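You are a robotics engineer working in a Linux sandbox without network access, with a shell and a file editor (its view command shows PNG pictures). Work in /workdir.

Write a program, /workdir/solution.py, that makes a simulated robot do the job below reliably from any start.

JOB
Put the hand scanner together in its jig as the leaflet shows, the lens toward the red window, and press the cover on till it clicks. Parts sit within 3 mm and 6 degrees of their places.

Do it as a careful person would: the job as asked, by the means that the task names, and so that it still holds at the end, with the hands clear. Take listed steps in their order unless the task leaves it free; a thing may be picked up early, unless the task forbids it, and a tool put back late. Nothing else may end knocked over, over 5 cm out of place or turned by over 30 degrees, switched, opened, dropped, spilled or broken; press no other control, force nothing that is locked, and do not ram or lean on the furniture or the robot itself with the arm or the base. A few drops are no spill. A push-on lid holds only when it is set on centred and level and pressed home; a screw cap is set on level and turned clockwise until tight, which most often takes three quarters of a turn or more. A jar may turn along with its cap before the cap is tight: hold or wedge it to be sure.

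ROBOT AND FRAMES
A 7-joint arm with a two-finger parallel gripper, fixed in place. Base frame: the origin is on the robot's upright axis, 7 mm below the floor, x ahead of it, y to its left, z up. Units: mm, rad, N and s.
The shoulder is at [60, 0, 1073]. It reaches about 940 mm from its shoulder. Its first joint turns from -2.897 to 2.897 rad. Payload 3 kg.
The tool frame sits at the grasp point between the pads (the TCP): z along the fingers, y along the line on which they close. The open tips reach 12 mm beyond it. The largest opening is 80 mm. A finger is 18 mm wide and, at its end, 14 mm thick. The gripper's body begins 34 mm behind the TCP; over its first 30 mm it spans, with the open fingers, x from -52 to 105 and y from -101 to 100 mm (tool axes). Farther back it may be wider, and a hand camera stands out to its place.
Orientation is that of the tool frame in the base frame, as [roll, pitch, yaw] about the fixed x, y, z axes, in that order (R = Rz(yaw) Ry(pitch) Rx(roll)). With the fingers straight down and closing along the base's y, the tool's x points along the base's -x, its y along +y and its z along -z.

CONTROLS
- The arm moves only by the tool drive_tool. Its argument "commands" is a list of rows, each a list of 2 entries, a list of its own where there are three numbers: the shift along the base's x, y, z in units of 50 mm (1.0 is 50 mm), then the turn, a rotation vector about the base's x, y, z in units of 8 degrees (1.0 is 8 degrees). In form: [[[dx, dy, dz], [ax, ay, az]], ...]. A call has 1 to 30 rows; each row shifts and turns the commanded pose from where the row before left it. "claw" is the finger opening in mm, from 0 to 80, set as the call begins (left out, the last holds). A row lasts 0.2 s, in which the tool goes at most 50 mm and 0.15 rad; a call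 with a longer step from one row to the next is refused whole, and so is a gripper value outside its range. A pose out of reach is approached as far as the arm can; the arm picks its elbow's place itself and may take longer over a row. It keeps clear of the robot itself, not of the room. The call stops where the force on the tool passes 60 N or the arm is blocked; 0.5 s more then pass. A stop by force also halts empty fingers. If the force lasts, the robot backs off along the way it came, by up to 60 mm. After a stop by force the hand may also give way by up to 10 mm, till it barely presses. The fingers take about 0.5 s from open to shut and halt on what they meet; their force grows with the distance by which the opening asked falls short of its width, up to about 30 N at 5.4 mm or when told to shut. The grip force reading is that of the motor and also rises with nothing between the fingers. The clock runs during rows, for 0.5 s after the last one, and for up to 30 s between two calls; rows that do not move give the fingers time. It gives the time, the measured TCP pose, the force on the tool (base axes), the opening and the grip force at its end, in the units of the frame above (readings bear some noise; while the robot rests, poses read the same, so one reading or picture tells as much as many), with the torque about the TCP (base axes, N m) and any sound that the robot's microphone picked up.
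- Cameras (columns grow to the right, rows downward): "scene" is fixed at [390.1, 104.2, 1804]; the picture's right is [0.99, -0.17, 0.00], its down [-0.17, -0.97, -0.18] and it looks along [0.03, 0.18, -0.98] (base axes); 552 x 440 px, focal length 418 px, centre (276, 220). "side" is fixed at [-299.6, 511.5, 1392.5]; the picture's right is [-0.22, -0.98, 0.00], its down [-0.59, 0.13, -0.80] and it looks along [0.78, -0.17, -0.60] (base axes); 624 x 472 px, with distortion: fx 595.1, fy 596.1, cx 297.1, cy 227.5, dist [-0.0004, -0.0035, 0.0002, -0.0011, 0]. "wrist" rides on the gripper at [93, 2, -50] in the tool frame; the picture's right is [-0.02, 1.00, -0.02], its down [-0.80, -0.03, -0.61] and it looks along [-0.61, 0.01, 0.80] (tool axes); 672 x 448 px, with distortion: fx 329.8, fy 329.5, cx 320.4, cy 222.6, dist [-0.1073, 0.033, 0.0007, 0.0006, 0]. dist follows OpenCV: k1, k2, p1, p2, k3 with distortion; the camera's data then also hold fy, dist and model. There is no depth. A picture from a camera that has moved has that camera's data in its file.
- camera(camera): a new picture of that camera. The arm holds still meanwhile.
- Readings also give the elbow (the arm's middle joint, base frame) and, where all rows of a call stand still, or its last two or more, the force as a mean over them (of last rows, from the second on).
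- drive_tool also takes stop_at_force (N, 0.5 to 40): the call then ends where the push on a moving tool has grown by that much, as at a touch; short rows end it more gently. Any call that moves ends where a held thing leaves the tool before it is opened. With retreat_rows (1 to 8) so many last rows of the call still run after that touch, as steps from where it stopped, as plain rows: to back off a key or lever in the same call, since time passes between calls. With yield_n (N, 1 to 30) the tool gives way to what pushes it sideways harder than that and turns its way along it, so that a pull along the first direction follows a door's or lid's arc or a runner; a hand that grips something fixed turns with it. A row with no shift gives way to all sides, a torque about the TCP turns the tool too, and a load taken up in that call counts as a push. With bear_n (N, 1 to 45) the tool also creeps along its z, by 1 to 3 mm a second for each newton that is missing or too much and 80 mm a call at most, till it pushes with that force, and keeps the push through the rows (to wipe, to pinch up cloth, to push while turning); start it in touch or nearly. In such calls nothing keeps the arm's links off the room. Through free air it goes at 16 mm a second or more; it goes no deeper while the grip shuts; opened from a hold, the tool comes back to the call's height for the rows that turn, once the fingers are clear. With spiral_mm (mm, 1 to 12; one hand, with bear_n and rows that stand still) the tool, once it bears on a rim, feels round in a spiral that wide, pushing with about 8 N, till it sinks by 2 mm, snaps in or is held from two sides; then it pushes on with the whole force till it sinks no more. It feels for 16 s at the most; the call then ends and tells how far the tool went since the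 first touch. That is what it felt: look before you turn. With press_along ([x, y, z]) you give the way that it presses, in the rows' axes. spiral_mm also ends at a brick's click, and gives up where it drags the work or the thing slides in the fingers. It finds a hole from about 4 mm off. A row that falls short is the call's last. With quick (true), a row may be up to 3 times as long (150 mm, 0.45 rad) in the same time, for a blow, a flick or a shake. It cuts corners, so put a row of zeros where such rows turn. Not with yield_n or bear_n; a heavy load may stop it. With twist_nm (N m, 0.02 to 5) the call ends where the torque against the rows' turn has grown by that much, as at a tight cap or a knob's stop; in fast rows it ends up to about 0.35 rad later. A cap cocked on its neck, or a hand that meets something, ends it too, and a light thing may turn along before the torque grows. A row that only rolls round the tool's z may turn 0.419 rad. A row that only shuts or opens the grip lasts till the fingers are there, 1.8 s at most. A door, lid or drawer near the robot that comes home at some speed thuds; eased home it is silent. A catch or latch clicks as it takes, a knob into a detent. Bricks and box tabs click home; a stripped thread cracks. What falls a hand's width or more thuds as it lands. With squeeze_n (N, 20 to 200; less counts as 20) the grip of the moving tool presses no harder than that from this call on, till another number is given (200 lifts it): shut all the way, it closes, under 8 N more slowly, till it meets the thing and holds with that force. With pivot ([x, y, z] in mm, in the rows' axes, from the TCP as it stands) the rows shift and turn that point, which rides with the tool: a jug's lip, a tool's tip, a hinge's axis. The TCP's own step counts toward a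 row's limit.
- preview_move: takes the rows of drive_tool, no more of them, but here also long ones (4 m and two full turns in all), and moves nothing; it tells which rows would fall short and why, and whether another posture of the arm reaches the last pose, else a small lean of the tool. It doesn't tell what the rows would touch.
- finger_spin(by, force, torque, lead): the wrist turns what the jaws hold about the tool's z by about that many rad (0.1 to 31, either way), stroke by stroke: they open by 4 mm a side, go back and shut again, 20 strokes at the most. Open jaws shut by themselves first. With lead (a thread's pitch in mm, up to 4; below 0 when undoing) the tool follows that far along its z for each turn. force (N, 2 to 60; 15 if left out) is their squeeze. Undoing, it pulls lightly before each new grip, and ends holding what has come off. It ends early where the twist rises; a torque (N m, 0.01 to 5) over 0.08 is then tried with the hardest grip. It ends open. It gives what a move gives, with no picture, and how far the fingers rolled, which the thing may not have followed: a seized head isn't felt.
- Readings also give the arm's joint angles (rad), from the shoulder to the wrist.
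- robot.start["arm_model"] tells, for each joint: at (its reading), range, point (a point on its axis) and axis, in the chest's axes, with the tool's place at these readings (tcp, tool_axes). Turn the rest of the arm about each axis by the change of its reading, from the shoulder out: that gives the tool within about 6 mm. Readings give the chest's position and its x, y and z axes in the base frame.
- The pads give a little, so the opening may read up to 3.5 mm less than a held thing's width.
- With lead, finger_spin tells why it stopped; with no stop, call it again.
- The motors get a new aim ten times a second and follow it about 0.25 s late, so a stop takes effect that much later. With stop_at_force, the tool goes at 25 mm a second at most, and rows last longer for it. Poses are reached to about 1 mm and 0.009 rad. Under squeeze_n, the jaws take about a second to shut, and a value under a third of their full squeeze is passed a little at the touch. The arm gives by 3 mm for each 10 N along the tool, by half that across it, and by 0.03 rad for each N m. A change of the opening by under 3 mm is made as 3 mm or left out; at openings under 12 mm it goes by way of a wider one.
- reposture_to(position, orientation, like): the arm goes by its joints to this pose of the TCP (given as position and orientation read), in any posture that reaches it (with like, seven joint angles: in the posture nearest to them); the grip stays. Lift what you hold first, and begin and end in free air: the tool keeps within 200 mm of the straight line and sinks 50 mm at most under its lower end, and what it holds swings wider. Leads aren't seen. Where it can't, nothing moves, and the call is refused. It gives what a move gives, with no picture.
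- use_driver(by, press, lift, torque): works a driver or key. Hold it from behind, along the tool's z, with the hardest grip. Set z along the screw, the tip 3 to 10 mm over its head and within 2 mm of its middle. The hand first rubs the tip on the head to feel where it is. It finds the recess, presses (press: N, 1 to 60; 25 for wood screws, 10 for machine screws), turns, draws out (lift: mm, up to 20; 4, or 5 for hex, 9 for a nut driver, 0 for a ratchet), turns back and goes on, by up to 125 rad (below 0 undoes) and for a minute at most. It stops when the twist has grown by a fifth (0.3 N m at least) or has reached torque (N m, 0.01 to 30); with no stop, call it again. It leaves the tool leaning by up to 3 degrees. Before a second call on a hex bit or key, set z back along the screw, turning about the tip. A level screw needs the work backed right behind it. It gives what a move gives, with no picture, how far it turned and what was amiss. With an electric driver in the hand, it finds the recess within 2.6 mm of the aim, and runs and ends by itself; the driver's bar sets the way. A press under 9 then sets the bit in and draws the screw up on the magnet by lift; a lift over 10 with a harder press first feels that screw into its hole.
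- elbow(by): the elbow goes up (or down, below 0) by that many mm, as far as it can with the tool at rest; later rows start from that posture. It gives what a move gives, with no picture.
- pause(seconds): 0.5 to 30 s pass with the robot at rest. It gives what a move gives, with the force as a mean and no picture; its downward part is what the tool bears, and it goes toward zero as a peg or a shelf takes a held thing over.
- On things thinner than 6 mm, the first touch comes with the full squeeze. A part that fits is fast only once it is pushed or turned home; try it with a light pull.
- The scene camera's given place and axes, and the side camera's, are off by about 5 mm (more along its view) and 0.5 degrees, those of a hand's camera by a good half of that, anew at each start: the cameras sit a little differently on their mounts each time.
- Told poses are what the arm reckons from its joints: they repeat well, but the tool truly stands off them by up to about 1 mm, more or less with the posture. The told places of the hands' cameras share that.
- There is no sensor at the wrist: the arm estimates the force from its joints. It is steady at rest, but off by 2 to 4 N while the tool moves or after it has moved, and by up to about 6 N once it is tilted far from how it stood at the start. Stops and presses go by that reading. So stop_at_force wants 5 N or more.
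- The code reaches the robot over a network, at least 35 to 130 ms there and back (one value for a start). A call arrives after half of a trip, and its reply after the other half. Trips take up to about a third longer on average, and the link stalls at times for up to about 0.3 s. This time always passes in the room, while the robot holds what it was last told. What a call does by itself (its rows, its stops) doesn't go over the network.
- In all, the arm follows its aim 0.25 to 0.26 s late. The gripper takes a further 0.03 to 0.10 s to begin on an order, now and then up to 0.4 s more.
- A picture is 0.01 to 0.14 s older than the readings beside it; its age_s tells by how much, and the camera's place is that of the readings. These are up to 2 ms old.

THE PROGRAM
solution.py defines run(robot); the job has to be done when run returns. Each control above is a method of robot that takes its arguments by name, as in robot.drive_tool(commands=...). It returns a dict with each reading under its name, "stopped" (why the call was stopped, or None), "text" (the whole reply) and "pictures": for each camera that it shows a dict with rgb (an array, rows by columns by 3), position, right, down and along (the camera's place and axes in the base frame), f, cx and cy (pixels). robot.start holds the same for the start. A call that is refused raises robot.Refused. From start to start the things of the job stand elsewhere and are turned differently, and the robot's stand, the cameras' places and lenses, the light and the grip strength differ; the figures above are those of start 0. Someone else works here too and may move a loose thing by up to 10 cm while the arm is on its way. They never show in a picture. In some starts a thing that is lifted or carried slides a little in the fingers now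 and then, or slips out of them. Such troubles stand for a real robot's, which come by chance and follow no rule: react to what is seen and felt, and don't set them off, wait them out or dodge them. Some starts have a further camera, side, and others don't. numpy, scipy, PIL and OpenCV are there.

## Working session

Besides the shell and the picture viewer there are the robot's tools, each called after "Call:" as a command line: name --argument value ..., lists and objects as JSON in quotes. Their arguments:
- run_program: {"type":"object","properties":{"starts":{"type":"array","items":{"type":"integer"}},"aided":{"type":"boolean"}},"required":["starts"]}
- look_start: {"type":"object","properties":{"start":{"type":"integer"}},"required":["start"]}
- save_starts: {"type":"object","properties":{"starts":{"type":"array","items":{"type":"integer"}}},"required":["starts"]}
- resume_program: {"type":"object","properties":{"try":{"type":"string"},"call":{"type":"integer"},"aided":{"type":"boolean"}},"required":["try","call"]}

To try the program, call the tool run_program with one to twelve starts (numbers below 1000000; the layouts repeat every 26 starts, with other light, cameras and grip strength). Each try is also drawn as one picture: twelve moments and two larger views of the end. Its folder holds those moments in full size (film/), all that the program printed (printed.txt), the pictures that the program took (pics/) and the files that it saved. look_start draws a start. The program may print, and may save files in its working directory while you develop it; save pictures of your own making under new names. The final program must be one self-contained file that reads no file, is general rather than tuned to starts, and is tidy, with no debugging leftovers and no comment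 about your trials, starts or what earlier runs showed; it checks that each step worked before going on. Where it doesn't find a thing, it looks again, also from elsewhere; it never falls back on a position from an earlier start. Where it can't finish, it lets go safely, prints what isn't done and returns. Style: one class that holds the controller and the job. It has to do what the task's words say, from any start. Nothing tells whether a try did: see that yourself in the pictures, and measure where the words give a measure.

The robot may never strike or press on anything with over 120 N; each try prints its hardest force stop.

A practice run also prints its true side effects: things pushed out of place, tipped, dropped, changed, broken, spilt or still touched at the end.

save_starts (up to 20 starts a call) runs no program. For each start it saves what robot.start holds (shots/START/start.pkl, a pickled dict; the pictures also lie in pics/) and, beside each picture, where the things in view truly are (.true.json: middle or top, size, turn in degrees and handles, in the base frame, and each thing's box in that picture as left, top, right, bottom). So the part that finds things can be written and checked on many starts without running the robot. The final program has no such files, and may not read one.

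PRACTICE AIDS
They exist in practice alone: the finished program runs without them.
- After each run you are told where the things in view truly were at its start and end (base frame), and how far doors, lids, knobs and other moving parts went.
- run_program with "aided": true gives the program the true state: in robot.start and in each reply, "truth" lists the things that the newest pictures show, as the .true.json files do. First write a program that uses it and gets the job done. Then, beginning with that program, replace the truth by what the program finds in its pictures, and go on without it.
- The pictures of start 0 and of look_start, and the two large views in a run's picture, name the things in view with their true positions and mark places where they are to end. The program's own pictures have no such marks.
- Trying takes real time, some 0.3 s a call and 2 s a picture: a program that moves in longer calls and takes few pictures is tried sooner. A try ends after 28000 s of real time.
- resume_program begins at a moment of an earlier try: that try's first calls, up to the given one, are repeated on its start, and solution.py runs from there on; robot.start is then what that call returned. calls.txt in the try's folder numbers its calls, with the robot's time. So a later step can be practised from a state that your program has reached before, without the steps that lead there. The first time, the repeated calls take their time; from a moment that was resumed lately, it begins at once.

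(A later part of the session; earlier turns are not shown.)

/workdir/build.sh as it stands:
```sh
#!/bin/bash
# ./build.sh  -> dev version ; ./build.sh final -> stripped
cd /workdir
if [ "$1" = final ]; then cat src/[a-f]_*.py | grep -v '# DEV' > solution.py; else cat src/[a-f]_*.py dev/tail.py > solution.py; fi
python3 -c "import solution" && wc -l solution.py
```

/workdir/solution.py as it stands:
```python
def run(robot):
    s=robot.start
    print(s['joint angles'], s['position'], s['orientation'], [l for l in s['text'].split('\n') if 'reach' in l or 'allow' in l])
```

```bash
cd /workdir && ./build.sh final && wc -l solution.py && grep -n "    def \|^class \|^def " src/f_job.py
```

```text
1912 solution.py
1912 solution.py
5:class Assembler:
8:    def __init__(self, robot):
22:    def listen(self, reply):
26:    def note(self, reply):
32:    def tool(self):
36:    def force(self):
40:    def opening(self):
44:    def ahead(self):
48:    def posture(self, tool):
55:    def steps(start, end, stride):
60:    def follow(self, aims, settle=0, **options):
83:    def shift(self, by, stride=30, **options):
86:    def move(self, goal, stride=30, **options):
90:    def centre(self, goal, carried=UPRIGHT):
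98:    def sink(self, depth, force):
105:    def touch(self, point):
110:    def set_claw(self, opening):
113:    def wrist(self, tool):
118:    def strain(self, tool):
135:    def things(self, *left_out):
141:    def fingers(tool, opening, shape=FINGER):
144:    def limbs(self, tool):
147:    def room_at(self, tool, opening):
154:    def route(self, corners, opening, ends, reach):
157:        def fits(tool, margin=0):
175:    def travel(self, goal, **options):
205:    def way_up(tool):
209:    def rise(self):
217:    def snap(self):
224:    def develop(self, view):
238:    def look_at(self, point, distance, heading=0.0, tilt=0.65):
249:    def find_jig(self):
251:        def glances():
269:    def survey(self):
303:    def feel_height(self, views):
319:    def floor(self, point):
328:    def screens(self, name):
331:    def forget(self, name):
334:    def take_stock(self, views):
349:    def find(self, name, views):
352:        def rated(match, pose):
359:        def best_of(places, *known):
380:    def search(self, *wanted):
382:        def look_round(spot, distance, headings, tilt=0.6):
395:    def refit(self, name, views, slack=LEANING, fresh=1):
421:    def in_slot(self, pose):
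428:    def refit_held(self, view):
456:    def seats(self, name):
465:    def seated(self, name, above=0.0):
476:    def riders(self, name):
480:    def crowding(self, tool, openings, things):
496:    def closes_freely(self, name, grip, tool):
503:    def transfers(self, name, grips, start, goal, count=1, bare=False):
505:        def ease(grip, lean):
534:    def plan_home(self, name, start):
539:    def free_spots(self, name, pose):
554:    def plan_place(self, name, rest, plans, onward):
557:        def cost_at(goal, plan):
576:    def plan_aside(self, name):
579:        def turnings(start, rest, count=1):
583:        def onward(rests):
587:        def stages():
600:    def plan_drag(self, name):
620:    def in_the_way(self, name):
628:    def pick(self, name, plan):
668:    def let_go(self):
677:    def lower(self, goal, depth, beyond=6):
686:    def height_over(self, goal):
689:    def drag(self, name):
691:        def blocked(distance):
716:    def set_aside(self, name):
731:    def insert(self, name, plan):
758:    def inspect(self, name):
764:    def right_window(self):
780:    def press(self, name):
798:    def done(self, name):
803:    def ready_for_cover(self):
812:    def advance(self, name):
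839:    def back_off(self):
853:    def put_down(self):
861:    def attempt(self, step, *arguments):
871:    def work(self):
885:def run(robot):
```

```bash
cd /workdir && sed -n 1,260p src/f_job.py
```

```text
# ----------------------------------------------------------------------------------- the job

class Assembler:
    """Drives the arm and does the job. A step that did not work raises RuntimeError."""

    def __init__(self, robot):
        start = robot.start
        self.robot, self.arm, self.chest = robot, start['arm_model'], twist(start['chest position'])
        self.shoulder = carry(self.chest, self.arm['point'][0])
        self.errors, self.pressed, self.clicked = np.zeros(13), set(), False
        self.note(start)
        self.aim = self.told
        self.bracket = inverse(self.told) @ make_view(start['pictures']['wrist']).told
        self.jig = self.size = self.bench = self.white = self.held = None
        self.shapes, self.grips, self.fixtures, self.poses = {}, {}, {}, {}
        self.lost, self.failed, self.tries = {}, [], dict.fromkeys(ORDER, 0)

    # ------------------------------------------------------------------------------- moving

    def listen(self, reply):
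        self.clicked |= any(sound in str(reply.get('heard')) for sound in ('snap', 'click'))
        return reply

    def note(self, reply):
        self.reply = self.listen(reply)
        self.axes = joint_axes(self.arm, self.chest, reply['joint angles'])
        self.told = twist(reply['position'], Rotation.from_euler('xyz', reply['orientation']).as_rotvec())

    @property
    def tool(self):
        return arm_error(self.axes, self.errors) @ self.told

    @property
    def force(self):
        return np.linalg.norm(self.reply['contact_force'])

    @property
    def opening(self):
        return self.reply['grip_width']

    @property
    def ahead(self):
        """The heading from the bench's front to its back."""
        return yaw_of(self.jig) + PI / 2

    def posture(self, tool):
        """A tool pose as position, lean and heading, the heading counted as the last joint can turn."""
        lean = unit(np.cross((0, 0, -1), tool[:3, 2])) * tilt_of(tool @ DOWN)
        easy = math.atan2(*(tool[:3, 3] - self.shoulder)[1::-1]) - np.mean(self.arm['range'][6])
        return np.r_[tool[:3, 3], lean[:2], easy + wrap(yaw_of(twist(turn=-lean) @ tool @ DOWN) - easy)]

    @staticmethod
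    def steps(start, end, stride):
        """Tool poses from one posture to another, a row apart."""
        count = math.ceil(max(np.linalg.norm((end - start)[:3]), 320 * np.linalg.norm((end - start)[3:])) / stride)
        return [twist(p[:3], (*p[3:5], 0)) @ planar(yaw=p[5]) @ DOWN for p in np.linspace(start, end, count + 1)[1:]]

    def follow(self, aims, settle=0, **options):
        """Commands these told poses row by row. Gives why the arm stopped early, if it did."""
        aims, stopped = [self.aim, *aims], ''
        aims += aims[-1:] * max(settle, len(aims) < 2)
        while len(aims) > 1 and not stopped:
            part, aims = aims[:31], aims[30:]
            rows = [[((b - a)[:3, 3] / 50).tolist(), (turn_between(a, b) / math.radians(8)).tolist()]
                    for a, b in zip(part, part[1:])]
            self.note(self.robot.drive_tool(commands=rows, **options))
            self.aim = part[-1]
            stopped = self.reply['stopped'] or ('out of reach' if 'out of reach' in self.reply['text'] else '')
            if stopped:
                way = unit((part[-1] - part[0])[:3, 3])
                self.aim = nudged(part[0], way * (way @ (self.told - part[0])[:3, 3]))
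            distance, angle = gap(self.aim, self.told)
            if 'measured' in stopped or (distance > 3 or angle > 0.02) and (stopped or self.force < 6):
                self.aim = self.told
            if self.held and ('left the tool' in stopped or self.opening < 0.7):
                before = part[max(0, np.argmin([gap(aim, self.told)[0] for aim in part]) - 2)]
                name, self.lost[self.held.name], self.held = self.held.name, before @ self.held.pose, None
                raise RuntimeError(f'the {name} slipped out of the fingers')
        return stopped

    def shift(self, by, stride=30, **options):
        return self.follow(self.steps(self.posture(self.aim), self.posture(nudged(self.aim, by)), stride), **options)

    def move(self, goal, stride=30, **options):
        told = self.told @ inverse(self.tool) @ goal
        return self.follow(self.steps(self.posture(self.aim), self.posture(told), stride), **options)

    def centre(self, goal, carried=UPRIGHT):
        """Brings a pose that the tool carries slowly to a goal, and trims what it is off sideways."""
        self.move(goal @ inverse(carried), 8, settle=2)
        for _ in range(3):
            miss = (goal - self.tool @ carried)[:3, 3]
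            if np.abs(miss[:2]).max() > 0.6:
                self.shift(np.round(miss) * (1, 1, 0), settle=1)

    def sink(self, depth, force):
        """Goes down slowly till the push has grown by a force, at most by depth, and eases off."""
        stopped = self.shift((0, 0, -depth), 2 if force < 10 else max(1, depth / 29), stop_at_force=force)
        if (self.told - self.aim)[2, 3] > 1.5:
            self.shift((0, 0, (self.told - self.aim)[2, 3]), 5)
        return stopped

    def touch(self, point):
        """Sets the shut fingertips down on a point. Gives whether they met something."""
        self.travel(planar(*point, self.ahead) @ planar(z=TIP + 15) @ DOWN, claw=0)
        return self.sink(27, 6)

    def set_claw(self, opening):
        return self.follow([], 3, claw=float(np.clip(opening, 0, 80)))

    def wrist(self, tool):
        """The wrist's pose when the arm lies in one plane with the tool: x outward, z as the tool's."""
        x, y, _ = carry(inverse(tool), self.shoulder)
        return tool @ planar(z=-207, yaw=math.atan2(-y, -x)) @ planar(x=-88)

    def strain(self, tool):
        """What it costs the arm to hold this pose; infinite beyond its reach."""
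        wrist = self.wrist(tool)
        arm = wrist[:3, 3] - self.shoulder
        stretch = math.hypot(*arm)
        if not 230 < stretch < 710:
            return math.inf
        bend = (math.atan2(arm @ wrist[:3, 0], arm @ wrist[:3, 2]) - FOREARM_KINK
                - math.acos((FOREARM ** 2 + stretch ** 2 - UPPER_ARM ** 2) / (2 * FOREARM * stretch)))
        roll = math.atan2(wrist[:3, 0] @ tool[:3, 1], -wrist[:3, 0] @ tool[:3, 0])
        elbow_up = (wrist[0, 1] * arm[1] - wrist[1, 1] * arm[0]) / math.hypot(*arm[:2])
        (least, _), (low, high) = self.arm['range'][5:]
        spare = min(bend - least, (high - low) / 2 - abs(wrap(roll - (low + high) / 2)))
        if spare < 0.08 or elbow_up < 0.3:
            return math.inf
        return max(0, stretch - 690) / 10 + 8 * max(0, 0.3 - spare) + 2 * (1 - elbow_up)

    def things(self, *left_out):
        """The shapes and poses of all that is known to stand about."""
        known = {**self.fixtures, **{name: (self.shapes[name], pose) for name, pose in self.poses.items()}}
        return [thing for name, thing in known.items() if name not in left_out]

    @staticmethod
    def fingers(tool, opening, shape=FINGER):
        return [(shape, tool @ planar(yaw=side) @ planar(y=opening / 2)) for side in (0, PI)]

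    def limbs(self, tool):
        return [(HAND, tool), (WRIST, self.wrist(tool))]

    def room_at(self, tool, opening):
        """The least distance of the hand and its load from anything else."""
        moving, things = [*self.limbs(tool), *self.fingers(tool, opening)], self.things('left', 'right')
        if self.held:
            moving.append((self.shapes[self.held.name], tool @ self.held.pose))
        return min((clearance(a, b) for a in moving for b in things), default=15)

    def route(self, corners, opening, ends, reach):
        """Tool poses along the lines between some postures, each lifted as little as leaves room and,
        if asked, is within reach. Less room will do near ends that have less. None if there is no way."""
        def fits(tool, margin=0):
            near_ends = (room + 0.3 * math.dist(tool[:2, 3], end[:2, 3]) for end, room in ends)
            return (self.room_at(tool, opening) >= min(10 if self.held else 14, *near_ends) - margin
                    and (margin or not reach or self.strain(tool) < math.inf))

        line, heights = [tool for a, b in zip(corners, corners[1:]) for tool in self.steps(a, b, 10)], []
        for tool in line:
            heights.append(next((tool[2, 3] + lift for lift in range(0, 200, 6) if fits(raised(tool, lift))), None))
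            if heights[-1] is None:
                return None
        way = [corners[0], *map(self.posture, line)]
        apart = np.abs(np.arange(len(way))[:, None] - np.arange(len(way)))
        heights = np.add(heights, min(SAG, math.dist(corners[0][:2], corners[-1][:2]) / 3) if self.held else 0)
        lifts = (np.r_[corners[0][2], heights] - 10 * np.maximum(apart - 2, 0)).max(1) - np.array(way)[:, 2]
        way = [way[0], *(way + np.outer(lifts, np.eye(6)[2])), way[-1]]
        route = [tool for a, b in zip(way, way[1:]) for tool in self.steps(a, b, 15)]
        return route if all(fits(tool, 2) for tool in route) else None

    def travel(self, goal, **options):
        """Goes to a pose by the plainest and lowest way that keeps clear of everything."""
        start, end = self.posture(self.tool), self.posture(goal)
        opening = options.get('claw', self.opening)
        if opening > self.opening + 3 and self.room_at(self.tool, opening) < 3:
            self.travel(goal)
            self.set_claw(opening)
            return
        ends = [(self.tool, self.room_at(self.tool, opening) - 1), (goal, max(self.room_at(goal, opening), 0) - 1)]
        for reach, lean, front in itertools.product((True, False), (1, 0.4), (math.inf, -20, -90)):
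            corners = [start, start.copy(), end.copy(), end]
            for corner in corners[1:3]:
                corner[2] = min(start[2], end[2]) if self.held else corner[2]
                corner[:3] -= self.jig[:3, 1] * max(0, carry(inverse(self.jig), corner[:3])[1] - front)
                corner[3:5] *= lean
            route = self.route(corners, opening, ends, reach)
            if route is not None:
                if not reach: self.say('tight route')  # DEV
                break
        else:
            raise RuntimeError('there is no clear way for the hand')
        back = self.told @ inverse(self.tool)
        if self.held:
            options['stop_at_force'] = 15
        stopped = self.follow([back @ tool for tool in route[::-2 if self.held else -3][::-1]], 2, **options)
        distance, angle = gap(self.tool, goal)
        if distance > 8 or angle > 0.06:
            raise RuntimeError(f'the arm did not get where it was sent ({stopped})')

    @staticmethod
    def way_up(tool):
        """The most upward way that is square to the line on which the fingers close."""
        return unit(np.cross(tool[:3, 1], np.cross((0, 0, 1), tool[:3, 1])))

    def rise(self):
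        """Goes up till the hand and its load are clear."""
        way = UPRIGHT[:3, 2] if self.held else self.way_up(self.tool)
        clear = (by for by in range(12, 60, 3) if self.room_at(nudged(self.tool, by * way), self.opening) > 10)
        return self.shift(next(clear, 60) * way, 5, settle=2)

    # ------------------------------------------------------------------------------ looking

    def snap(self):
        view = make_view(self.listen(self.robot.camera(camera='wrist'))['pictures']['wrist'])
        self.told = view.told @ inverse(self.bracket)
        view.axes, view.tool = self.axes, self.tool
        view.screens = self.fingers(self.tool, self.opening, FINGER_VEIL)
        return self.develop(view)

    def develop(self, view):
        """Gives a view its true pose, its colours, and the mask of where loose parts may show."""
        view.pose = camera_pose(view, self.errors)
        if self.bench is not None:
            view.tones = cv2.cvtColor(np.float32(view.image / self.white), cv2.COLOR_RGB2HSV)
            rows, columns = (np.arange(1.5, count, 4) for count in view.image.shape[:2])
            spots = on_level(view, lattice(rows, columns)[:, ::-1], self.jig[2, 3] + 12)
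            places = carry(inverse(self.jig), spots)[:, :2]
            free = ((places > self.bench[0] - (150, 20)) & (places < self.bench[1] + (150, 40))).all(1)
            for shape, pose in (*view.screens, self.fixtures['leaflet'], self.fixtures['jig']):
                free &= ~hidden_by(shape, pose, view.pose[:3, 3], spots)
            view.open = cv2.resize(np.uint8(free.reshape(len(rows), -1)), view.image.shape[1::-1]) > 0
        return view

    def look_at(self, point, distance, heading=0.0, tilt=0.65):
        """A picture of a point, looking so far from straight down and turned so far from the jig's y."""
        pitch = math.atan2(-self.bracket[0, 2], self.bracket[2, 2])
        for steeper, turn in itertools.product((0, 0.2, -0.2, 0.4), (0, 0.4, -0.4, 0.8, -0.8)):
            tool = planar(yaw=self.ahead + heading + turn) @ twist(turn=(0, pitch - tilt - steeper, 0)) @ DOWN
            tool = nudged(tool, point - carry(tool @ self.bracket, (0, 0, distance)))
            if self.strain(tool) < math.inf and self.room_at(tool, 80) > 10:
                self.travel(tool, claw=80)
                break
        return self.snap()

    def find_jig(self):
        """Roughly, in the fixed cameras' pictures or else by looking round with the hand."""
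        def glances():
            yield [make_view(picture) for picture in self.robot.start['pictures'].values()]
            first = math.atan2(*(self.tool[:3, 3] - self.shoulder)[1::-1])
            for azimuth in np.clip(first + np.array([0, 0.6, -0.6, 1.2, -1.2, 1.8, -1.8]), -2.7, 2.7):
                self.move(planar(*self.shoulder, azimuth) @ planar(x=420) @ DOWN, settle=2)
                yield [self.snap()]

        for views in glances():
            guess = max((guess_jig(view, BENCH_HEIGHT) for view in views), key=lambda guess: guess.score)
            if guess.score > 3.8:
```

```bash
cd /workdir && sed -n 260,890p src/f_job.py
```

```text
            if guess.score > 3.8:
                self.jig = guess.pose
                self.move(self.jig @ planar(0, -150, 330, PI / 2) @ DOWN, settle=2)
                guess = guess_jig(self.snap(), BENCH_HEIGHT)
                if guess.score > 3.8:
                    self.jig = guess.pose
                    return
        raise RuntimeError('the jig is nowhere to be seen')

    def survey(self):
        """Measures the jig, the robot's own errors and the surroundings, and looks for the parts."""
        self.find_jig()
        zoom = self.robot.start['pictures']['wrist']['f'] / 335
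        wide = [self.look_at(carry(self.jig, (x, 0, 0)), 360 * zoom, tilt=0.7) for x in (-330, -165, 330, 165, 0)]
        close = [self.look_at(carry(self.jig, (0, -10, 8)), distance * zoom, heading, tilt)
                 for heading, tilt, distance in ((0, 0.25, 250), (0, 0.95, 235), (-1.3, 0.65, 220),
                                                 (1.3, 0.65, 220), (2.6, 0.65, 220))]
        guesses = [guess_jig(view, BENCH_HEIGHT) for view in wide[-1:] + close]
        guesses = [guess for guess in guesses if guess.score > 3.8]
        if len(guesses) < 3:
            raise RuntimeError('the jig does not show in enough pictures')
        self.jig, self.size, self.errors, match = calibrate(wide + close, *rough_calibration(guesses))
        self.say('calibrated', match, self.size, self.errors[:3], self.jig[2, 3])  # DEV
        if match < 0.45:
            raise RuntimeError('the pictures of the jig do not agree')
        self.shapes = make_shapes(self.size)
        self.grips = {name: make_grips(name, self.size) for name in ORDER}
        plate = level(lattice(range(-70, 70, 5), range(-90, 90, 5)), PLATE_TOP)
        self.white = median_colour(wide[-1], carry(self.jig, self.size * plate))
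        self.bench = (left, _), (right, back) = find_bench(wide[0], wide[-1], wide[2], self.jig, self.size)
        self.fixtures = {'jig': (self.shapes['jig'], self.jig),
                         'leaflet': find_leaflet(wide, self.jig, self.size, self.bench, self.white),
                         'bench': (box((-900, -500, -60), (900, 500, 0), 200), self.jig),
                         'wall': (box((-900, back, 0), (900, back + 300, 900), 200), self.jig),
                         'left': (box((-900, -500, 0), (left - 20, back, CLUTTER), 100), self.jig),
                         'right': (box((right + 20, -500, 0), (900, back, CLUTTER), 100), self.jig)}
        tray, match = find_tray(wide, self.shapes['tray'], self.jig, self.bench)
        if match > 0.35:
            self.fixtures['tray'] = (self.shapes['tray'], tray)
        self.take_stock([self.develop(view) for view in wide + close[-3:]])
        self.search(*ORDER)
        self.feel_height(wide + close)

    def feel_height(self, views):
        """Touches the jig's plate where it is bare, and corrects all that was measured in the views."""
        spots = carry(self.jig, self.size * lattice(range(40, -50, -20), range(-40, 30, 20), [PLATE_TOP]))
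        spot = max(spots, key=lambda spot: self.room_at(planar(*spot, self.ahead) @ planar(z=28) @ DOWN, 0))
        touched = self.touch(spot) and abs(self.tool[2, 3] - TIP - spot[2]) < 6
        touches = [(self.axes, carry(self.told, (0, 0, TIP + 0.5)))]
        self.say('touched', touched, self.tool[2, 3] - TIP - 0.5 - spot[2])  # DEV
        self.shift((0, 0, 80))
        if touched:
            jig, _, self.errors, _ = calibrate(views, self.jig, self.size, self.errors, touches)
            self.say('calibrated', _, self.errors[:3], jig[2, 3], (jig - self.jig)[:3, 3])  # DEV
            self.jig, change = jig, jig @ inverse(self.jig)
            self.poses = {name: change @ pose for name, pose in self.poses.items()}
            self.fixtures = {name: (shape, change @ pose) for name, (shape, pose) in self.fixtures.items()}
        self.surveyed()  # DEV

    def floor(self, point):
        """The height of the bare surface under a point."""
        for name in ('jig', 'tray'):
            if name in self.fixtures:
                shape, pose = self.fixtures[name]
                if (np.abs(carry(inverse(pose), point))[:2] < shape.half[:2]).all():
                    return pose[2, 3] + shape.blocks[0][:, 2].max()
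        return self.jig[2, 3]

    def screens(self, name):
        return self.things(name, 'bench', 'wall', 'left', 'right')

    def forget(self, name):
        self.lost[name] = self.poses.pop(name)

    def take_stock(self, views):
        """Gives up the loose parts that these views show to be gone, and looks for all missing ones."""
        for name, pose in list(self.poses.items()):
            shape, screens = self.shapes[name], self.screens(name)
            shares = [(paint_match(view, shape, pose, screens), view) for view in views]
            clear = [view for share, view in shares if share is not None]
            if clear: self.say('still', name, [share for share, _ in shares if share is not None], fit_pose(clear, shape, pose, LYING, screens)[1])  # DEV
            if (clear and (name == 'shell' or not self.seated(name)) and max(share or 0 for share, _ in shares) < 0.75
                    and fit_pose(clear, shape, pose, LYING, screens)[1] < 0.35):
                self.say('GONE', name)  # DEV
                self.forget(name)
        for name in ('shell', 'cover', *SMALL):
            if name not in self.poses:
                self.find(name, views)

    def find(self, name, views):
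        """Takes the likeliest pose that the views give for a part, if it is likely enough. Places off
        the bench or far from where it was lost count for less."""
        def rated(match, pose):
            middle = carry(pose, shape.middle)
            place = carry(inverse(self.jig), middle)[:2]
            astray = math.dist(place, np.clip(place, *self.bench))
            astray += 0 if last is None else max(0, math.dist(middle, carry(last, shape.middle)) - 130)
            return match - min(astray / 250, 0.15) - (match > 0.5 and spill(views, shape, pose)), pose

        def best_of(places, *known):
            return max([*known, *itertools.starmap(rated, places)], key=lambda place: place[0])

        shape, screens, last, seat = self.shapes[name], self.screens(name), self.lost.get(name), self.seats(name)[0]
        match, pose = best_of(find_part(views, shape, seat, self.floor, screens))
        if match <= 0.8 and name == 'module':
            match, pose = best_of(find_part(views, shape, seat, self.floor, screens, by_colour=False), (match, pose))
        if match <= 0.8 and last is not None and len(views) > 2:
            self.say('askew', name, match)  # DEV
            for count, place in enumerate(find_askew(views, shape, last, self.jig[2, 3], screens)):
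                match, pose = best_of([place], (match, pose))
                if match > 0.8 and count >= 15:
                    break
        self.say('found', name, match, self.off(name, pose), math.degrees(tilt_of(pose)))  # DEV
        if match > (0.7 if last is not None and len(views) == 3 else 0.55):
            if name == 'window' and last is not None:
                pose = toppled_from(shape, pose, last)
            self.poses[name] = label_up(views, shape, pose, screens) if name == 'battery' else pose
            self.show(views[-1], name, pose)  # DEV
            self.lost.pop(name, None)

    def search(self, *wanted):
        """Looks where parts were lost, and all over the bench till the wanted ones are found."""
        def look_round(spot, distance, headings, tilt=0.6):
            return [self.look_at(np.r_[spot[:2], self.jig[2, 3] + 15], distance, heading, tilt) for heading in headings]

        for name, last in list(self.lost.items()):
            views = []
            for how in ((250, (-1.2, 1.2, 0)), (220, (0.6, 2.4, -0.6), 0.3)):
                if name in self.lost:
                    views += look_round(carry(last, self.shapes[name].middle), *how)
                    self.take_stock(views)
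        for x, y in ((0, 0), (-200, -50), (-360, -50), (-330, 150), (200, -50), (360, -50), (330, 150)):
            if not self.poses.keys() >= set(wanted):
                self.take_stock(look_round(carry(self.jig, (x, y, 0)), 280, (-0.7, 0.7)))

    def refit(self, name, views, slack=LEANING, fresh=1):
        """Follows a part from where it was into the last so many views, unless it is out of their
        sight, and sharpens its pose with all."""
        shape, screens, fits = self.shapes[name], self.screens(name), []
        starts = [self.poses[name]]
        if edge_length(views[-fresh:], shape, starts[0], screens) < shape.radius:
            self.say('out of sight', name)  # DEV
            return
        slotted = name == 'window' and gap(starts[0], self.seats(name)[0])[0] < 8
        if slotted:
            starts = [self.seats(name)[0] @ twist(turn=(0, lean, 0)) for lean in np.linspace(-0.27, 0.27, 7)]
        for pose in starts:
            pose = best_nudge(views[-fresh:], shape, pose, flat_nudges(3, 3 / shape.radius), screens)
            pose = fit_pose(views, shape, pose, slack if len(views) > 1 else LYING, screens)[0]
            match = fit_pose(views[-fresh:], shape, pose, LYING, screens, spreads=(0.8,))[1]
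            fits.append((match + 0.3 * paint_share(views, shape, pose, screens), match, pose))
        _, match, pose = max(fits, key=lambda fit: fit[0])
        self.say('refit', name, match, paint_match(views[-1], shape, pose, screens), (pose - self.poses[name])[:3, 3], math.degrees(tilt_of(pose)), 'spill', spill(views, shape, pose))  # DEV
        self.show(views[-1], name, pose)  # DEV
        self.fits = fits  # DEV
        if match - spill(views, shape, pose) < 0.42:
            self.forget(name)
            raise RuntimeError(f'the {name} is not where it was')
        self.poses.update({rider: pose @ inverse(starts[0]) @ self.poses[rider] for rider in self.riders(name)})
        self.poses[name] = self.in_slot(pose) if slotted else pose

    def in_slot(self, pose):
        """The window's pose as it follows from its top edge, for its foot doesn't show in the slot."""
        seat, height = self.seats('window')[0], 2 * self.shapes['window'].middle[2]
        top = carry(inverse(seat) @ pose, (0, 0, height))
        lean = (top[0] - np.clip(top[0], -2 * self.size, 2 * self.size)) / (height - self.size * SEATS['window'][4])
        return seat @ planar(*top, yaw_of(inverse(seat) @ pose)) @ twist(turn=(0, lean, 0)) @ planar(z=-height)

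    def refit_held(self, view):
        """Measures how the held part lies in the fingers. Where it matches less well than it did, it
        may have slid or swung between them."""
        held, fits = self.held, []
        if held.rough:
            return
        shape, screens, before = self.shapes[held.name], self.screens(held.name), view.tool @ held.pose
        edge_on = held.name == 'window' and abs(held.pose[1, 0]) > 0.7
        length = edge_length([view], shape, before, screens)
        for swing, slide in itertools.product((0, 4, -4, 10, -10, 16, -16), (0, 12)):
            guess = raised(view.tool @ twist(turn=(0, swing / shape.radius, 0)) @ held.pose, -slide)
            pose, match = (fit_edge_on(view, shape, guess, screens) if edge_on else
                           fit_held(view, shape, guess, screens, swing))
            shown = min(1, edge_length([view], shape, pose, screens) / (1 + length))
            colour = 0.3 * paint_share([view], shape, pose, screens) - spill([view], shape, pose)
            fits.append((match * shown + colour - 0.05 * bool(fits) - 0.4 * gap(pose, before)[1], match, pose))
            if edge_on or len(fits) == 1 and match > 0.88 * (held.match or 0.65) and gap(pose, before)[1] < 0.06:
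                break
        _, match, pose = max(fits, key=lambda fit: fit[0])
        self.say('held', held.name, match, len(fits), (inverse(view.tool) @ pose - held.pose)[:3, 3], np.degrees(turn_between(held.pose, inverse(view.tool) @ pose)))  # DEV
        self.show(view, held.name, pose)  # DEV
        if match < max(0.33 + 0.07 * (held.name in SMALL), 0.6 * held.match):
            held.rough = True
            raise RuntimeError(f'the {held.name} does not lie in the fingers as it should')
        held.pose, held.match = inverse(view.tool) @ pose, held.match or match

    # ----------------------------------------------------------------------------- planning

    def seats(self, name):
        """The poses in which a part is home: two if it is the same either way round."""
        x, y, z, yaw, _ = SEATS[name]
        seat = self.jig if name == 'shell' else self.seats('shell')[0]
        if name != 'shell' and 'shell' in self.poses and gap(seat, self.poses['shell'])[0] < 30:
            seat = self.poses['shell']
        seat = seat @ planar(*self.size * np.array([x, y, z]), yaw)
        return [seat, seat @ planar(yaw=PI)] if name in ('window', 'battery') else [seat]

    def seated(self, name, above=0.0):
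        """Whether a part is in its seat, or up to so far above it."""
        if name not in self.poses:
            return False
        middle, pose = self.shapes[name].middle, self.poses[name]
        seat = min(self.seats(name), key=lambda seat: gap(seat, pose)[1])
        miss = carry(pose, middle) - carry(seat, middle)
        miss[2] -= np.clip(miss[2], 0, above)
        play = math.radians((5 if name in SMALL else 1.5) + above / 3)
        return np.linalg.norm(miss / (2.5, 2.5, 3)) < 1 and gap(seat, pose)[1] < play

    def riders(self, name):
        """The parts that sit in this one."""
        return [other for other in SMALL if name == 'shell' and self.seated(other)]

    def crowding(self, tool, openings, things):
        """The cost of bringing the hand to a pose among these things, and the best of the openings."""
        room = math.inf
        for limb, thing in itertools.product(self.limbs(tool), things):
            room = min(room, clearance(limb, thing, 10))
            if room < 1:
                return math.inf, None
        solid = [thing for thing in things if all(thing is not self.fixtures[side] for side in ('left', 'right'))]
        best = (math.inf, None)
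        for rank, opening in enumerate(openings):
            least = min(clearance(finger, thing, 3) for finger in self.fingers(tool, opening) for thing in solid)
            if least < 0.6:
                break
            best = min(best, (0.7 * (3 - least) ** 2 + 0.7 * (len(openings) - 1 - rank) ** 2, opening))
        return best[0] + (10 - room) / 5, best[1]

    def closes_freely(self, name, grip, tool):
        """Whether the fingers meet nothing else as they push a part into line."""
        openings = np.arange(grip.width + 2, grip.span, 12)
        swept = [finger for opening in openings for finger in self.fingers(tool, opening)]
        swept.append((self.shapes[name], raised(tool @ inverse(grip.hold), 3)))
        return all(clearance(a, b, 3) > 0.5 for a in swept for b in self.things(name, 'left', 'right'))
< truncated lines 243-349 >
...p.linspace(0, 0.9, 19), np.arange(36) * PI / 18):
            tool = outward @ twist(turn=(aside, -ahead, 0)) @ planar(yaw=yaw) @ DOWN
            tips = carry(tool, level(rectangle(0, 0, 16, 24), TIP))
            lowest = tips[tips[:, 2] < tips[:, 2].min() + 0.5].mean(0)
            for share in (0, 0.3, 0.45, 0.6):
                placed = nudged(tool, middle + share * (near - middle) - lowest)
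                plans.append(Record(cost=self.strain(placed) + math.hypot(aside, ahead) + 3 * share, tool=placed))
        for plan in sorted(plans, key=lambda plan: plan.cost):
            if plan.cost < best.cost:
                best = cheapest([best, changed(plan, cost=plan.cost + self.crowding(plan.tool, [0], things)[0])])
        return best

    def in_the_way(self, name):
        """The loose parts that lie where this one has to go."""
        needed = [(self.shapes[name], raised(self.seats(name)[0], height)) for height in (0, 20)]
        return [other for other, pose in self.poses.items() if other != name and not self.seated(other)
                and any(clearance(space, (self.shapes[other], pose)) < 4 for space in needed)]

    # ----------------------------------------------------------------------------- handling

    def pick(self, name, plan):
        """Looks at the part on the way down to it, grips it and lifts it. Till then the grip counts as failed."""
        grip, views = plan.grip, []
        self.failed.append(self.poses[name] @ grip.approach)
        if name == 'window':
            facing = wrap(2 * (yaw_of(inverse(self.jig) @ self.poses[name]) - PI / 2)) / 2
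            views.append(self.look_at(self.poses[name][:3, 3], 210, facing / 2, 0.75))
            self.refit(name, views)
        for height in (110, 50):
            above = raised(self.poses[name] @ grip.approach, height)
            self.travel(above, claw=80 if self.room_at(above, 80) > 5 else float(plan.opening))
            views.append(self.snap())
            self.refit(name, views)
        known = dict(self.poses)
        self.take_stock(views[-2:])
        if any(self.poses.get(other) is not known.get(other) for other in ORDER):
            raise RuntimeError(f'something near the {name} has been moved')
        tool = self.poses[name] @ grip.approach
        self.move(nudged(tool, 30 * self.way_up(tool)), claw=float(plan.opening), settle=2)
        if self.move(tool, 5, stop_at_force=6, settle=2):
            raise RuntimeError(f'the hand met something on its way to the {name}')
        if grip.shallow and not self.sink(7, 6):
            raise RuntimeError(f'the fingers did not get down beside the {name}')
        self.refit(name, [*views, self.snap()])
        blocked = self.set_claw(0)
        self.say('grip', self.opening, grip.width, self.reply['gripper_force'], self.reply['contact_force'])  # DEV
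        if blocked or not max(1, grip.width - 4.5) < self.opening < grip.span + 2.5:
            self.set_claw(plan.opening)
            self.forget(name)
            raise RuntimeError(f'the fingers did not close on the {name}')
        for rider in self.riders(name):
            del self.poses[rider]
        pose = inverse(self.tool) @ self.poses.pop(name)
        self.held = Record(name=name, pose=inverse(grip.hold) if grip.rough else pose, rough=grip.rough, match=0.0,
                           width=max(grip.width, self.opening))
        if self.rise():
            raise RuntimeError(f'the {name} did not come up')
        self.refit_held(self.snap())
        self.failed.pop()

    def let_go(self):
        """Opens just enough and goes straight up."""
        self.set_claw(max(self.held.width + 5, 12))
        held, self.held = self.held, None
        self.poses[held.name] = self.tool @ held.pose
        self.rise()
        if held.rough:
            self.forget(held.name)

    def lower(self, goal, depth, beyond=6):
        """Takes the held part gently down onto a pose, trimming its course till it is within depth
        of it. Gives how far above that pose it came to rest."""
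        self.centre(raised(goal, depth + 3), self.held.pose)
        self.say('aimed', (inverse(goal) @ self.tool @ self.held.pose)[:3, 3], np.degrees(turn_between(goal, self.tool @ self.held.pose)))  # DEV
        self.sink(self.height_over(goal) + beyond, 6)
        self.say('lowered', (inverse(goal) @ self.tool @ self.held.pose)[:3, 3], bool(self.reply['stopped']), self.reply['contact_force'])  # DEV
        return self.height_over(goal)

    def height_over(self, goal):
        return (self.tool @ self.held.pose - goal)[2, 3]

    def drag(self, name):
        """Draws a part that can't be gripped toward the bench's front, with the fingertips on its top."""
        def blocked(distance):
            pose = nudged(self.poses[name], distance * way + (0, 0, 3))
            return (distance > 120 or carry(inverse(self.jig) @ pose, shape.middle)[1] < self.bench[0, 1] + 60
                    or any(clearance((shape, pose), thing) < 2 for thing in self.screens(name))
                    or self.crowding(nudged(plan.tool, distance * way), [0], self.things(name))[0] == math.inf)

        shape, plan, way = self.shapes[name], self.plan_drag(name), -self.jig[:3, 1]
        distance = plan is not NO_PLAN and next(filter(blocked, itertools.count(5, 5))) - 5
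        if distance < 20:
            self.forget(name)
            raise RuntimeError(f'there is no way to take the {name} as it lies')
        self.say('drag', name, plan.cost, distance, math.degrees(tilt_of(plan.tool @ DOWN)), self.strain(plan.tool))  # DEV
        self.travel(raised(plan.tool, 20), claw=0)
        self.sink(32, 6)
        self.say('touch', self.tool[2, 3] - plan.tool[2, 3], self.reply['contact_force'])  # DEV
        self.forget(name)
        if abs(self.tool[2, 3] - plan.tool[2, 3]) > 8:
            raise RuntimeError(f'the fingertips did not come down on the {name}')
        self.shift((0, 0, (self.told - self.aim)[2, 3] - 2.5), settle=2)
        self.shift(distance * way, 3)
        self.say('dragged', self.tool[2, 3] - plan.tool[2, 3], self.reply['contact_force'])  # DEV
        self.lost[name] = nudged(self.lost[name], distance * way / 2)
        self.shift((0, 0, 50), 10)
        self.search(name)

    def set_aside(self, name):
        """Moves a part into the open, where it is easier to take."""
        plan = self.plan_aside(name)
        if plan is NO_PLAN:
            self.drag(name)
            return
        self.say('aside', name, plan.cost, (inverse(self.jig) @ plan.goal)[:3, 3], plan.grip.width, plan.grip.rough, math.degrees(tilt_of(self.poses[name] @ plan.grip.hold @ DOWN)), math.degrees(tilt_of(plan.goal)))  # DEV
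        self.pick(name, plan)
        self.travel(raised(plan.goal, 12) @ inverse(self.held.pose))
        self.refit_held(self.snap())
        self.lower(plan.goal, 0)
        self.held.rough = True
        self.let_go()
        self.search(name)

    def insert(self, name, plan):
        """Takes the held part to its seat, lets it in and looks whether it sits."""
        depth, views = self.size * SEATS[name][4], []
        way = np.argmin([gap(seat, plan.goal)[1] for seat in self.seats(name)])
        for height in (depth + 27, depth + 9):
            self.travel(raised(self.seats(name)[way], height) @ inverse(self.held.pose))
            views.append(self.snap())
            self.refit_held(views[-1])
            views[-1].screens.append((self.shapes[name], self.tool @ self.held.pose))
            if name != 'shell':
                self.refit('shell', views, SITTING)
        for miss in ((0, 0), (0.7, 0), (-0.7, 0), (0, 0.7), (0, -0.7), (1.4, 0), (-1.4, 0)):
            goal = nudged(self.seats(name)[way], self.tool[:3, :2] @ miss + (0, 0, plan.drop))
            height = self.lower(goal, depth - plan.drop, 0 if plan.drop else 6)
            if not plan.drop and 1.5 < height < (depth + 1 if name == 'battery' else depth - 3):
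                force = 32 if name == 'battery' and tilt_of(self.tool @ DOWN) < 0.1 else 16
                self.sink(height + force / 2 + 3, force)
                self.say('pushed', (inverse(goal) @ self.tool @ self.held.pose)[:3, 3], self.reply['contact_force'])  # DEV
            self.refit_held(self.snap())
            if self.height_over(goal) < (depth - 3 if name in PUSH_FITS else 2 if plan.drop else 3.5):
                break
        else:
            raise RuntimeError(f'the {name} does not go in')
        self.let_go()
        self.poses[name] = raised(self.poses[name], -plan.drop)
        self.inspect(name)

    def inspect(self, name):
        point = carry(self.poses[name], self.shapes[name].middle)
        views = [self.look_at(point, 185 if name in SMALL else 215, heading, 0.6) for heading in (-0.5, 0.9)]
        self.refit(name, views, fresh=2)
        self.say('sits', name, [(inverse(seat) @ self.poses[name])[:3, 3] for seat in self.seats(name)[:1]], math.degrees(min(gap(seat, self.poses[name])[1] for seat in self.seats(name))), self.seated(name), self.off(name, self.poses[name]))  # DEV

    def right_window(self):
        """Pinches the window upright in its slot, by the corner that stands clear of the module."""
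        seat = self.seats('window')[0]
        side = carry(inverse(seat) @ self.poses['module'], self.shapes['module'].corners)[:, 1].min()
        tabs = carry(inverse(seat) @ self.poses['shell'], self.shapes['shell'].corners)[:, 2].max()
        above = seat @ planar(0, side - 10.3, tabs + TIP + 20, PI / 2) @ DOWN
        self.travel(above, claw=32)
        self.centre(above)
        if self.sink(18, 6):
            raise RuntimeError('the hand met something beside the window')
        self.set_claw(0)
        self.say('pinched', self.opening, self.reply['contact_force'])  # DEV
        self.set_claw(14)
        self.shift((0, 0, 25), 8)
        self.inspect('window')

    def press(self, name):
        """Pushes a part home with the fingertips, harder and harder, till it clicks or the push is firm."""
        for spot in PUSH_FITS[name]:
            if not self.touch(carry(self.poses[name], self.size * np.array(spot))):
                self.forget(name)
                raise RuntimeError(f'the {name} is not there to be pressed')
            for _ in range(20):
                if self.force < (15 if self.clicked else 50):
                    self.shift((0, 0, -2), 1, settle=1)
            self.say('pressed', self.tool[2, 3] - TIP - carry(self.seats(name)[0], self.size * np.array(spot))[2], self.reply['contact_force'], self.clicked)  # DEV
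            self.shift((0, 0, 20 + (self.told - self.aim)[2, 3]), 8)
            if self.clicked:
                break
        self.pressed.add(name)
        self.inspect(name)

    # --------------------------------------------------------------------------- step by step

    def done(self, name):
        if name == 'cover':
            return name in self.pressed and self.clicked
        return name in self.pressed and self.seated(name, 2) if name in PUSH_FITS else self.seated(name)

    def ready_for_cover(self):
        """Looks whether all parts still sit before the cover hides them."""
        middle = carry(self.jig, self.size * np.array([10, 30, 30]))
        views = [self.look_at(middle, 220, heading, tilt) for heading, tilt in ((-0.6, 0.5), (0.9, 0.5))]
        self.refit('shell', views, SITTING, 3)
        for name in SMALL:
            self.refit(name, views, fresh=3)
        return all(map(self.done, ORDER[:-1]))

    def advance(self, name):
        """Brings a part one step nearer to being done."""
        self.search(name)
        if name not in self.poses:
            self.tries[name] += 4
            raise RuntimeError(f'the {name} is nowhere to be seen')
        if (name == 'battery' or name == 'cover' and name not in self.pressed) and self.seated(name, SEATS[name][4]):
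            self.press(name)
            return
        if name == 'window' and gap(self.poses[name], self.seats(name)[0])[0] < 4:
            self.right_window()
            return
        if name == 'cover' and not self.seated(name, SEATS[name][4]) and not self.ready_for_cover():
            return
        self.pressed.discard(name)
        self.clicked = False
        for other in self.in_the_way(name)[:1]:
            self.set_aside(other)
            return
        plan = self.plan_home(name, self.poses[name])
        if plan is NO_PLAN or name == 'cover' and self.seated(name, SEATS[name][4]):
            self.set_aside(name)
            return
        self.say('PLAN', name, plan.cost, plan.grip.width, plan.opening, plan.drop, plan.grip.hold[:3, 3], math.degrees(tilt_of(plan.grip.hold @ DOWN)), math.degrees(yaw_of(inverse(self.jig) @ plan.goal @ plan.grip.hold @ DOWN)))  # DEV
        self.pick(name, plan)
        self.insert(name, plan)

    def back_off(self):
        """Takes the hand up, and sets down in the open what it still holds."""
        if not self.held:
            self.shift((0, 0, max(0, self.jig[2, 3] + 100 - self.aim[2, 3])), 10)
            return
        self.rise()
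        self.shift((0, 0, 10 * self.held.rough))
        pose, grip = self.tool @ self.held.pose, Record(hold=inverse(self.held.pose), width=self.held.width)
        plan = Record(cost=0, grip=grip, start=pose, goal=pose)
        plan = self.plan_place(self.held.name, pose, [plan], lambda goal: gap(goal, pose)[1])
        if plan is not NO_PLAN:
            self.travel(raised(plan.goal, 25) @ grip.hold)
        self.put_down()

    def put_down(self):
        """Sets down what the hand holds right where it is."""
        if self.held:
            self.sink(self.tool[2, 3] - self.jig[2, 3], 6)
            self.held.rough = True
            self.let_go()
            self.shift((0, 0, 40))

    def attempt(self, step, *arguments):
        """Runs a step. Gives whether it worked."""
        try:
            step(*arguments)
            return True
        except (RuntimeError, ValueError, cv2.error, self.robot.Refused) as trouble:
            print(f'Trouble: {trouble}.')
            self.say('TROUBLE', trouble)  # DEV
            return False

    def work(self):
        """Takes the parts in the leaflet's order, and goes back to an earlier one if that no longer sits."""
        if any(self.attempt(self.survey) for _ in range(3)):
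            while not all(map(self.done, ORDER)) and max(self.tries.values()) < 16:
                name = next(name for name in ORDER if not self.done(name))
                self.tries[name] += 1
                if self.held or not self.attempt(self.advance, name):
                    if not self.attempt(self.back_off):
                        self.attempt(self.put_down)
        self.attempt(self.put_down)
        missing = [name for name in ORDER if not self.done(name)]
        print(f'Not done: {", ".join(missing)} not home.' if missing else 'Done: the scanner is together.')


def run(robot):
    Assembler(robot).work()
```

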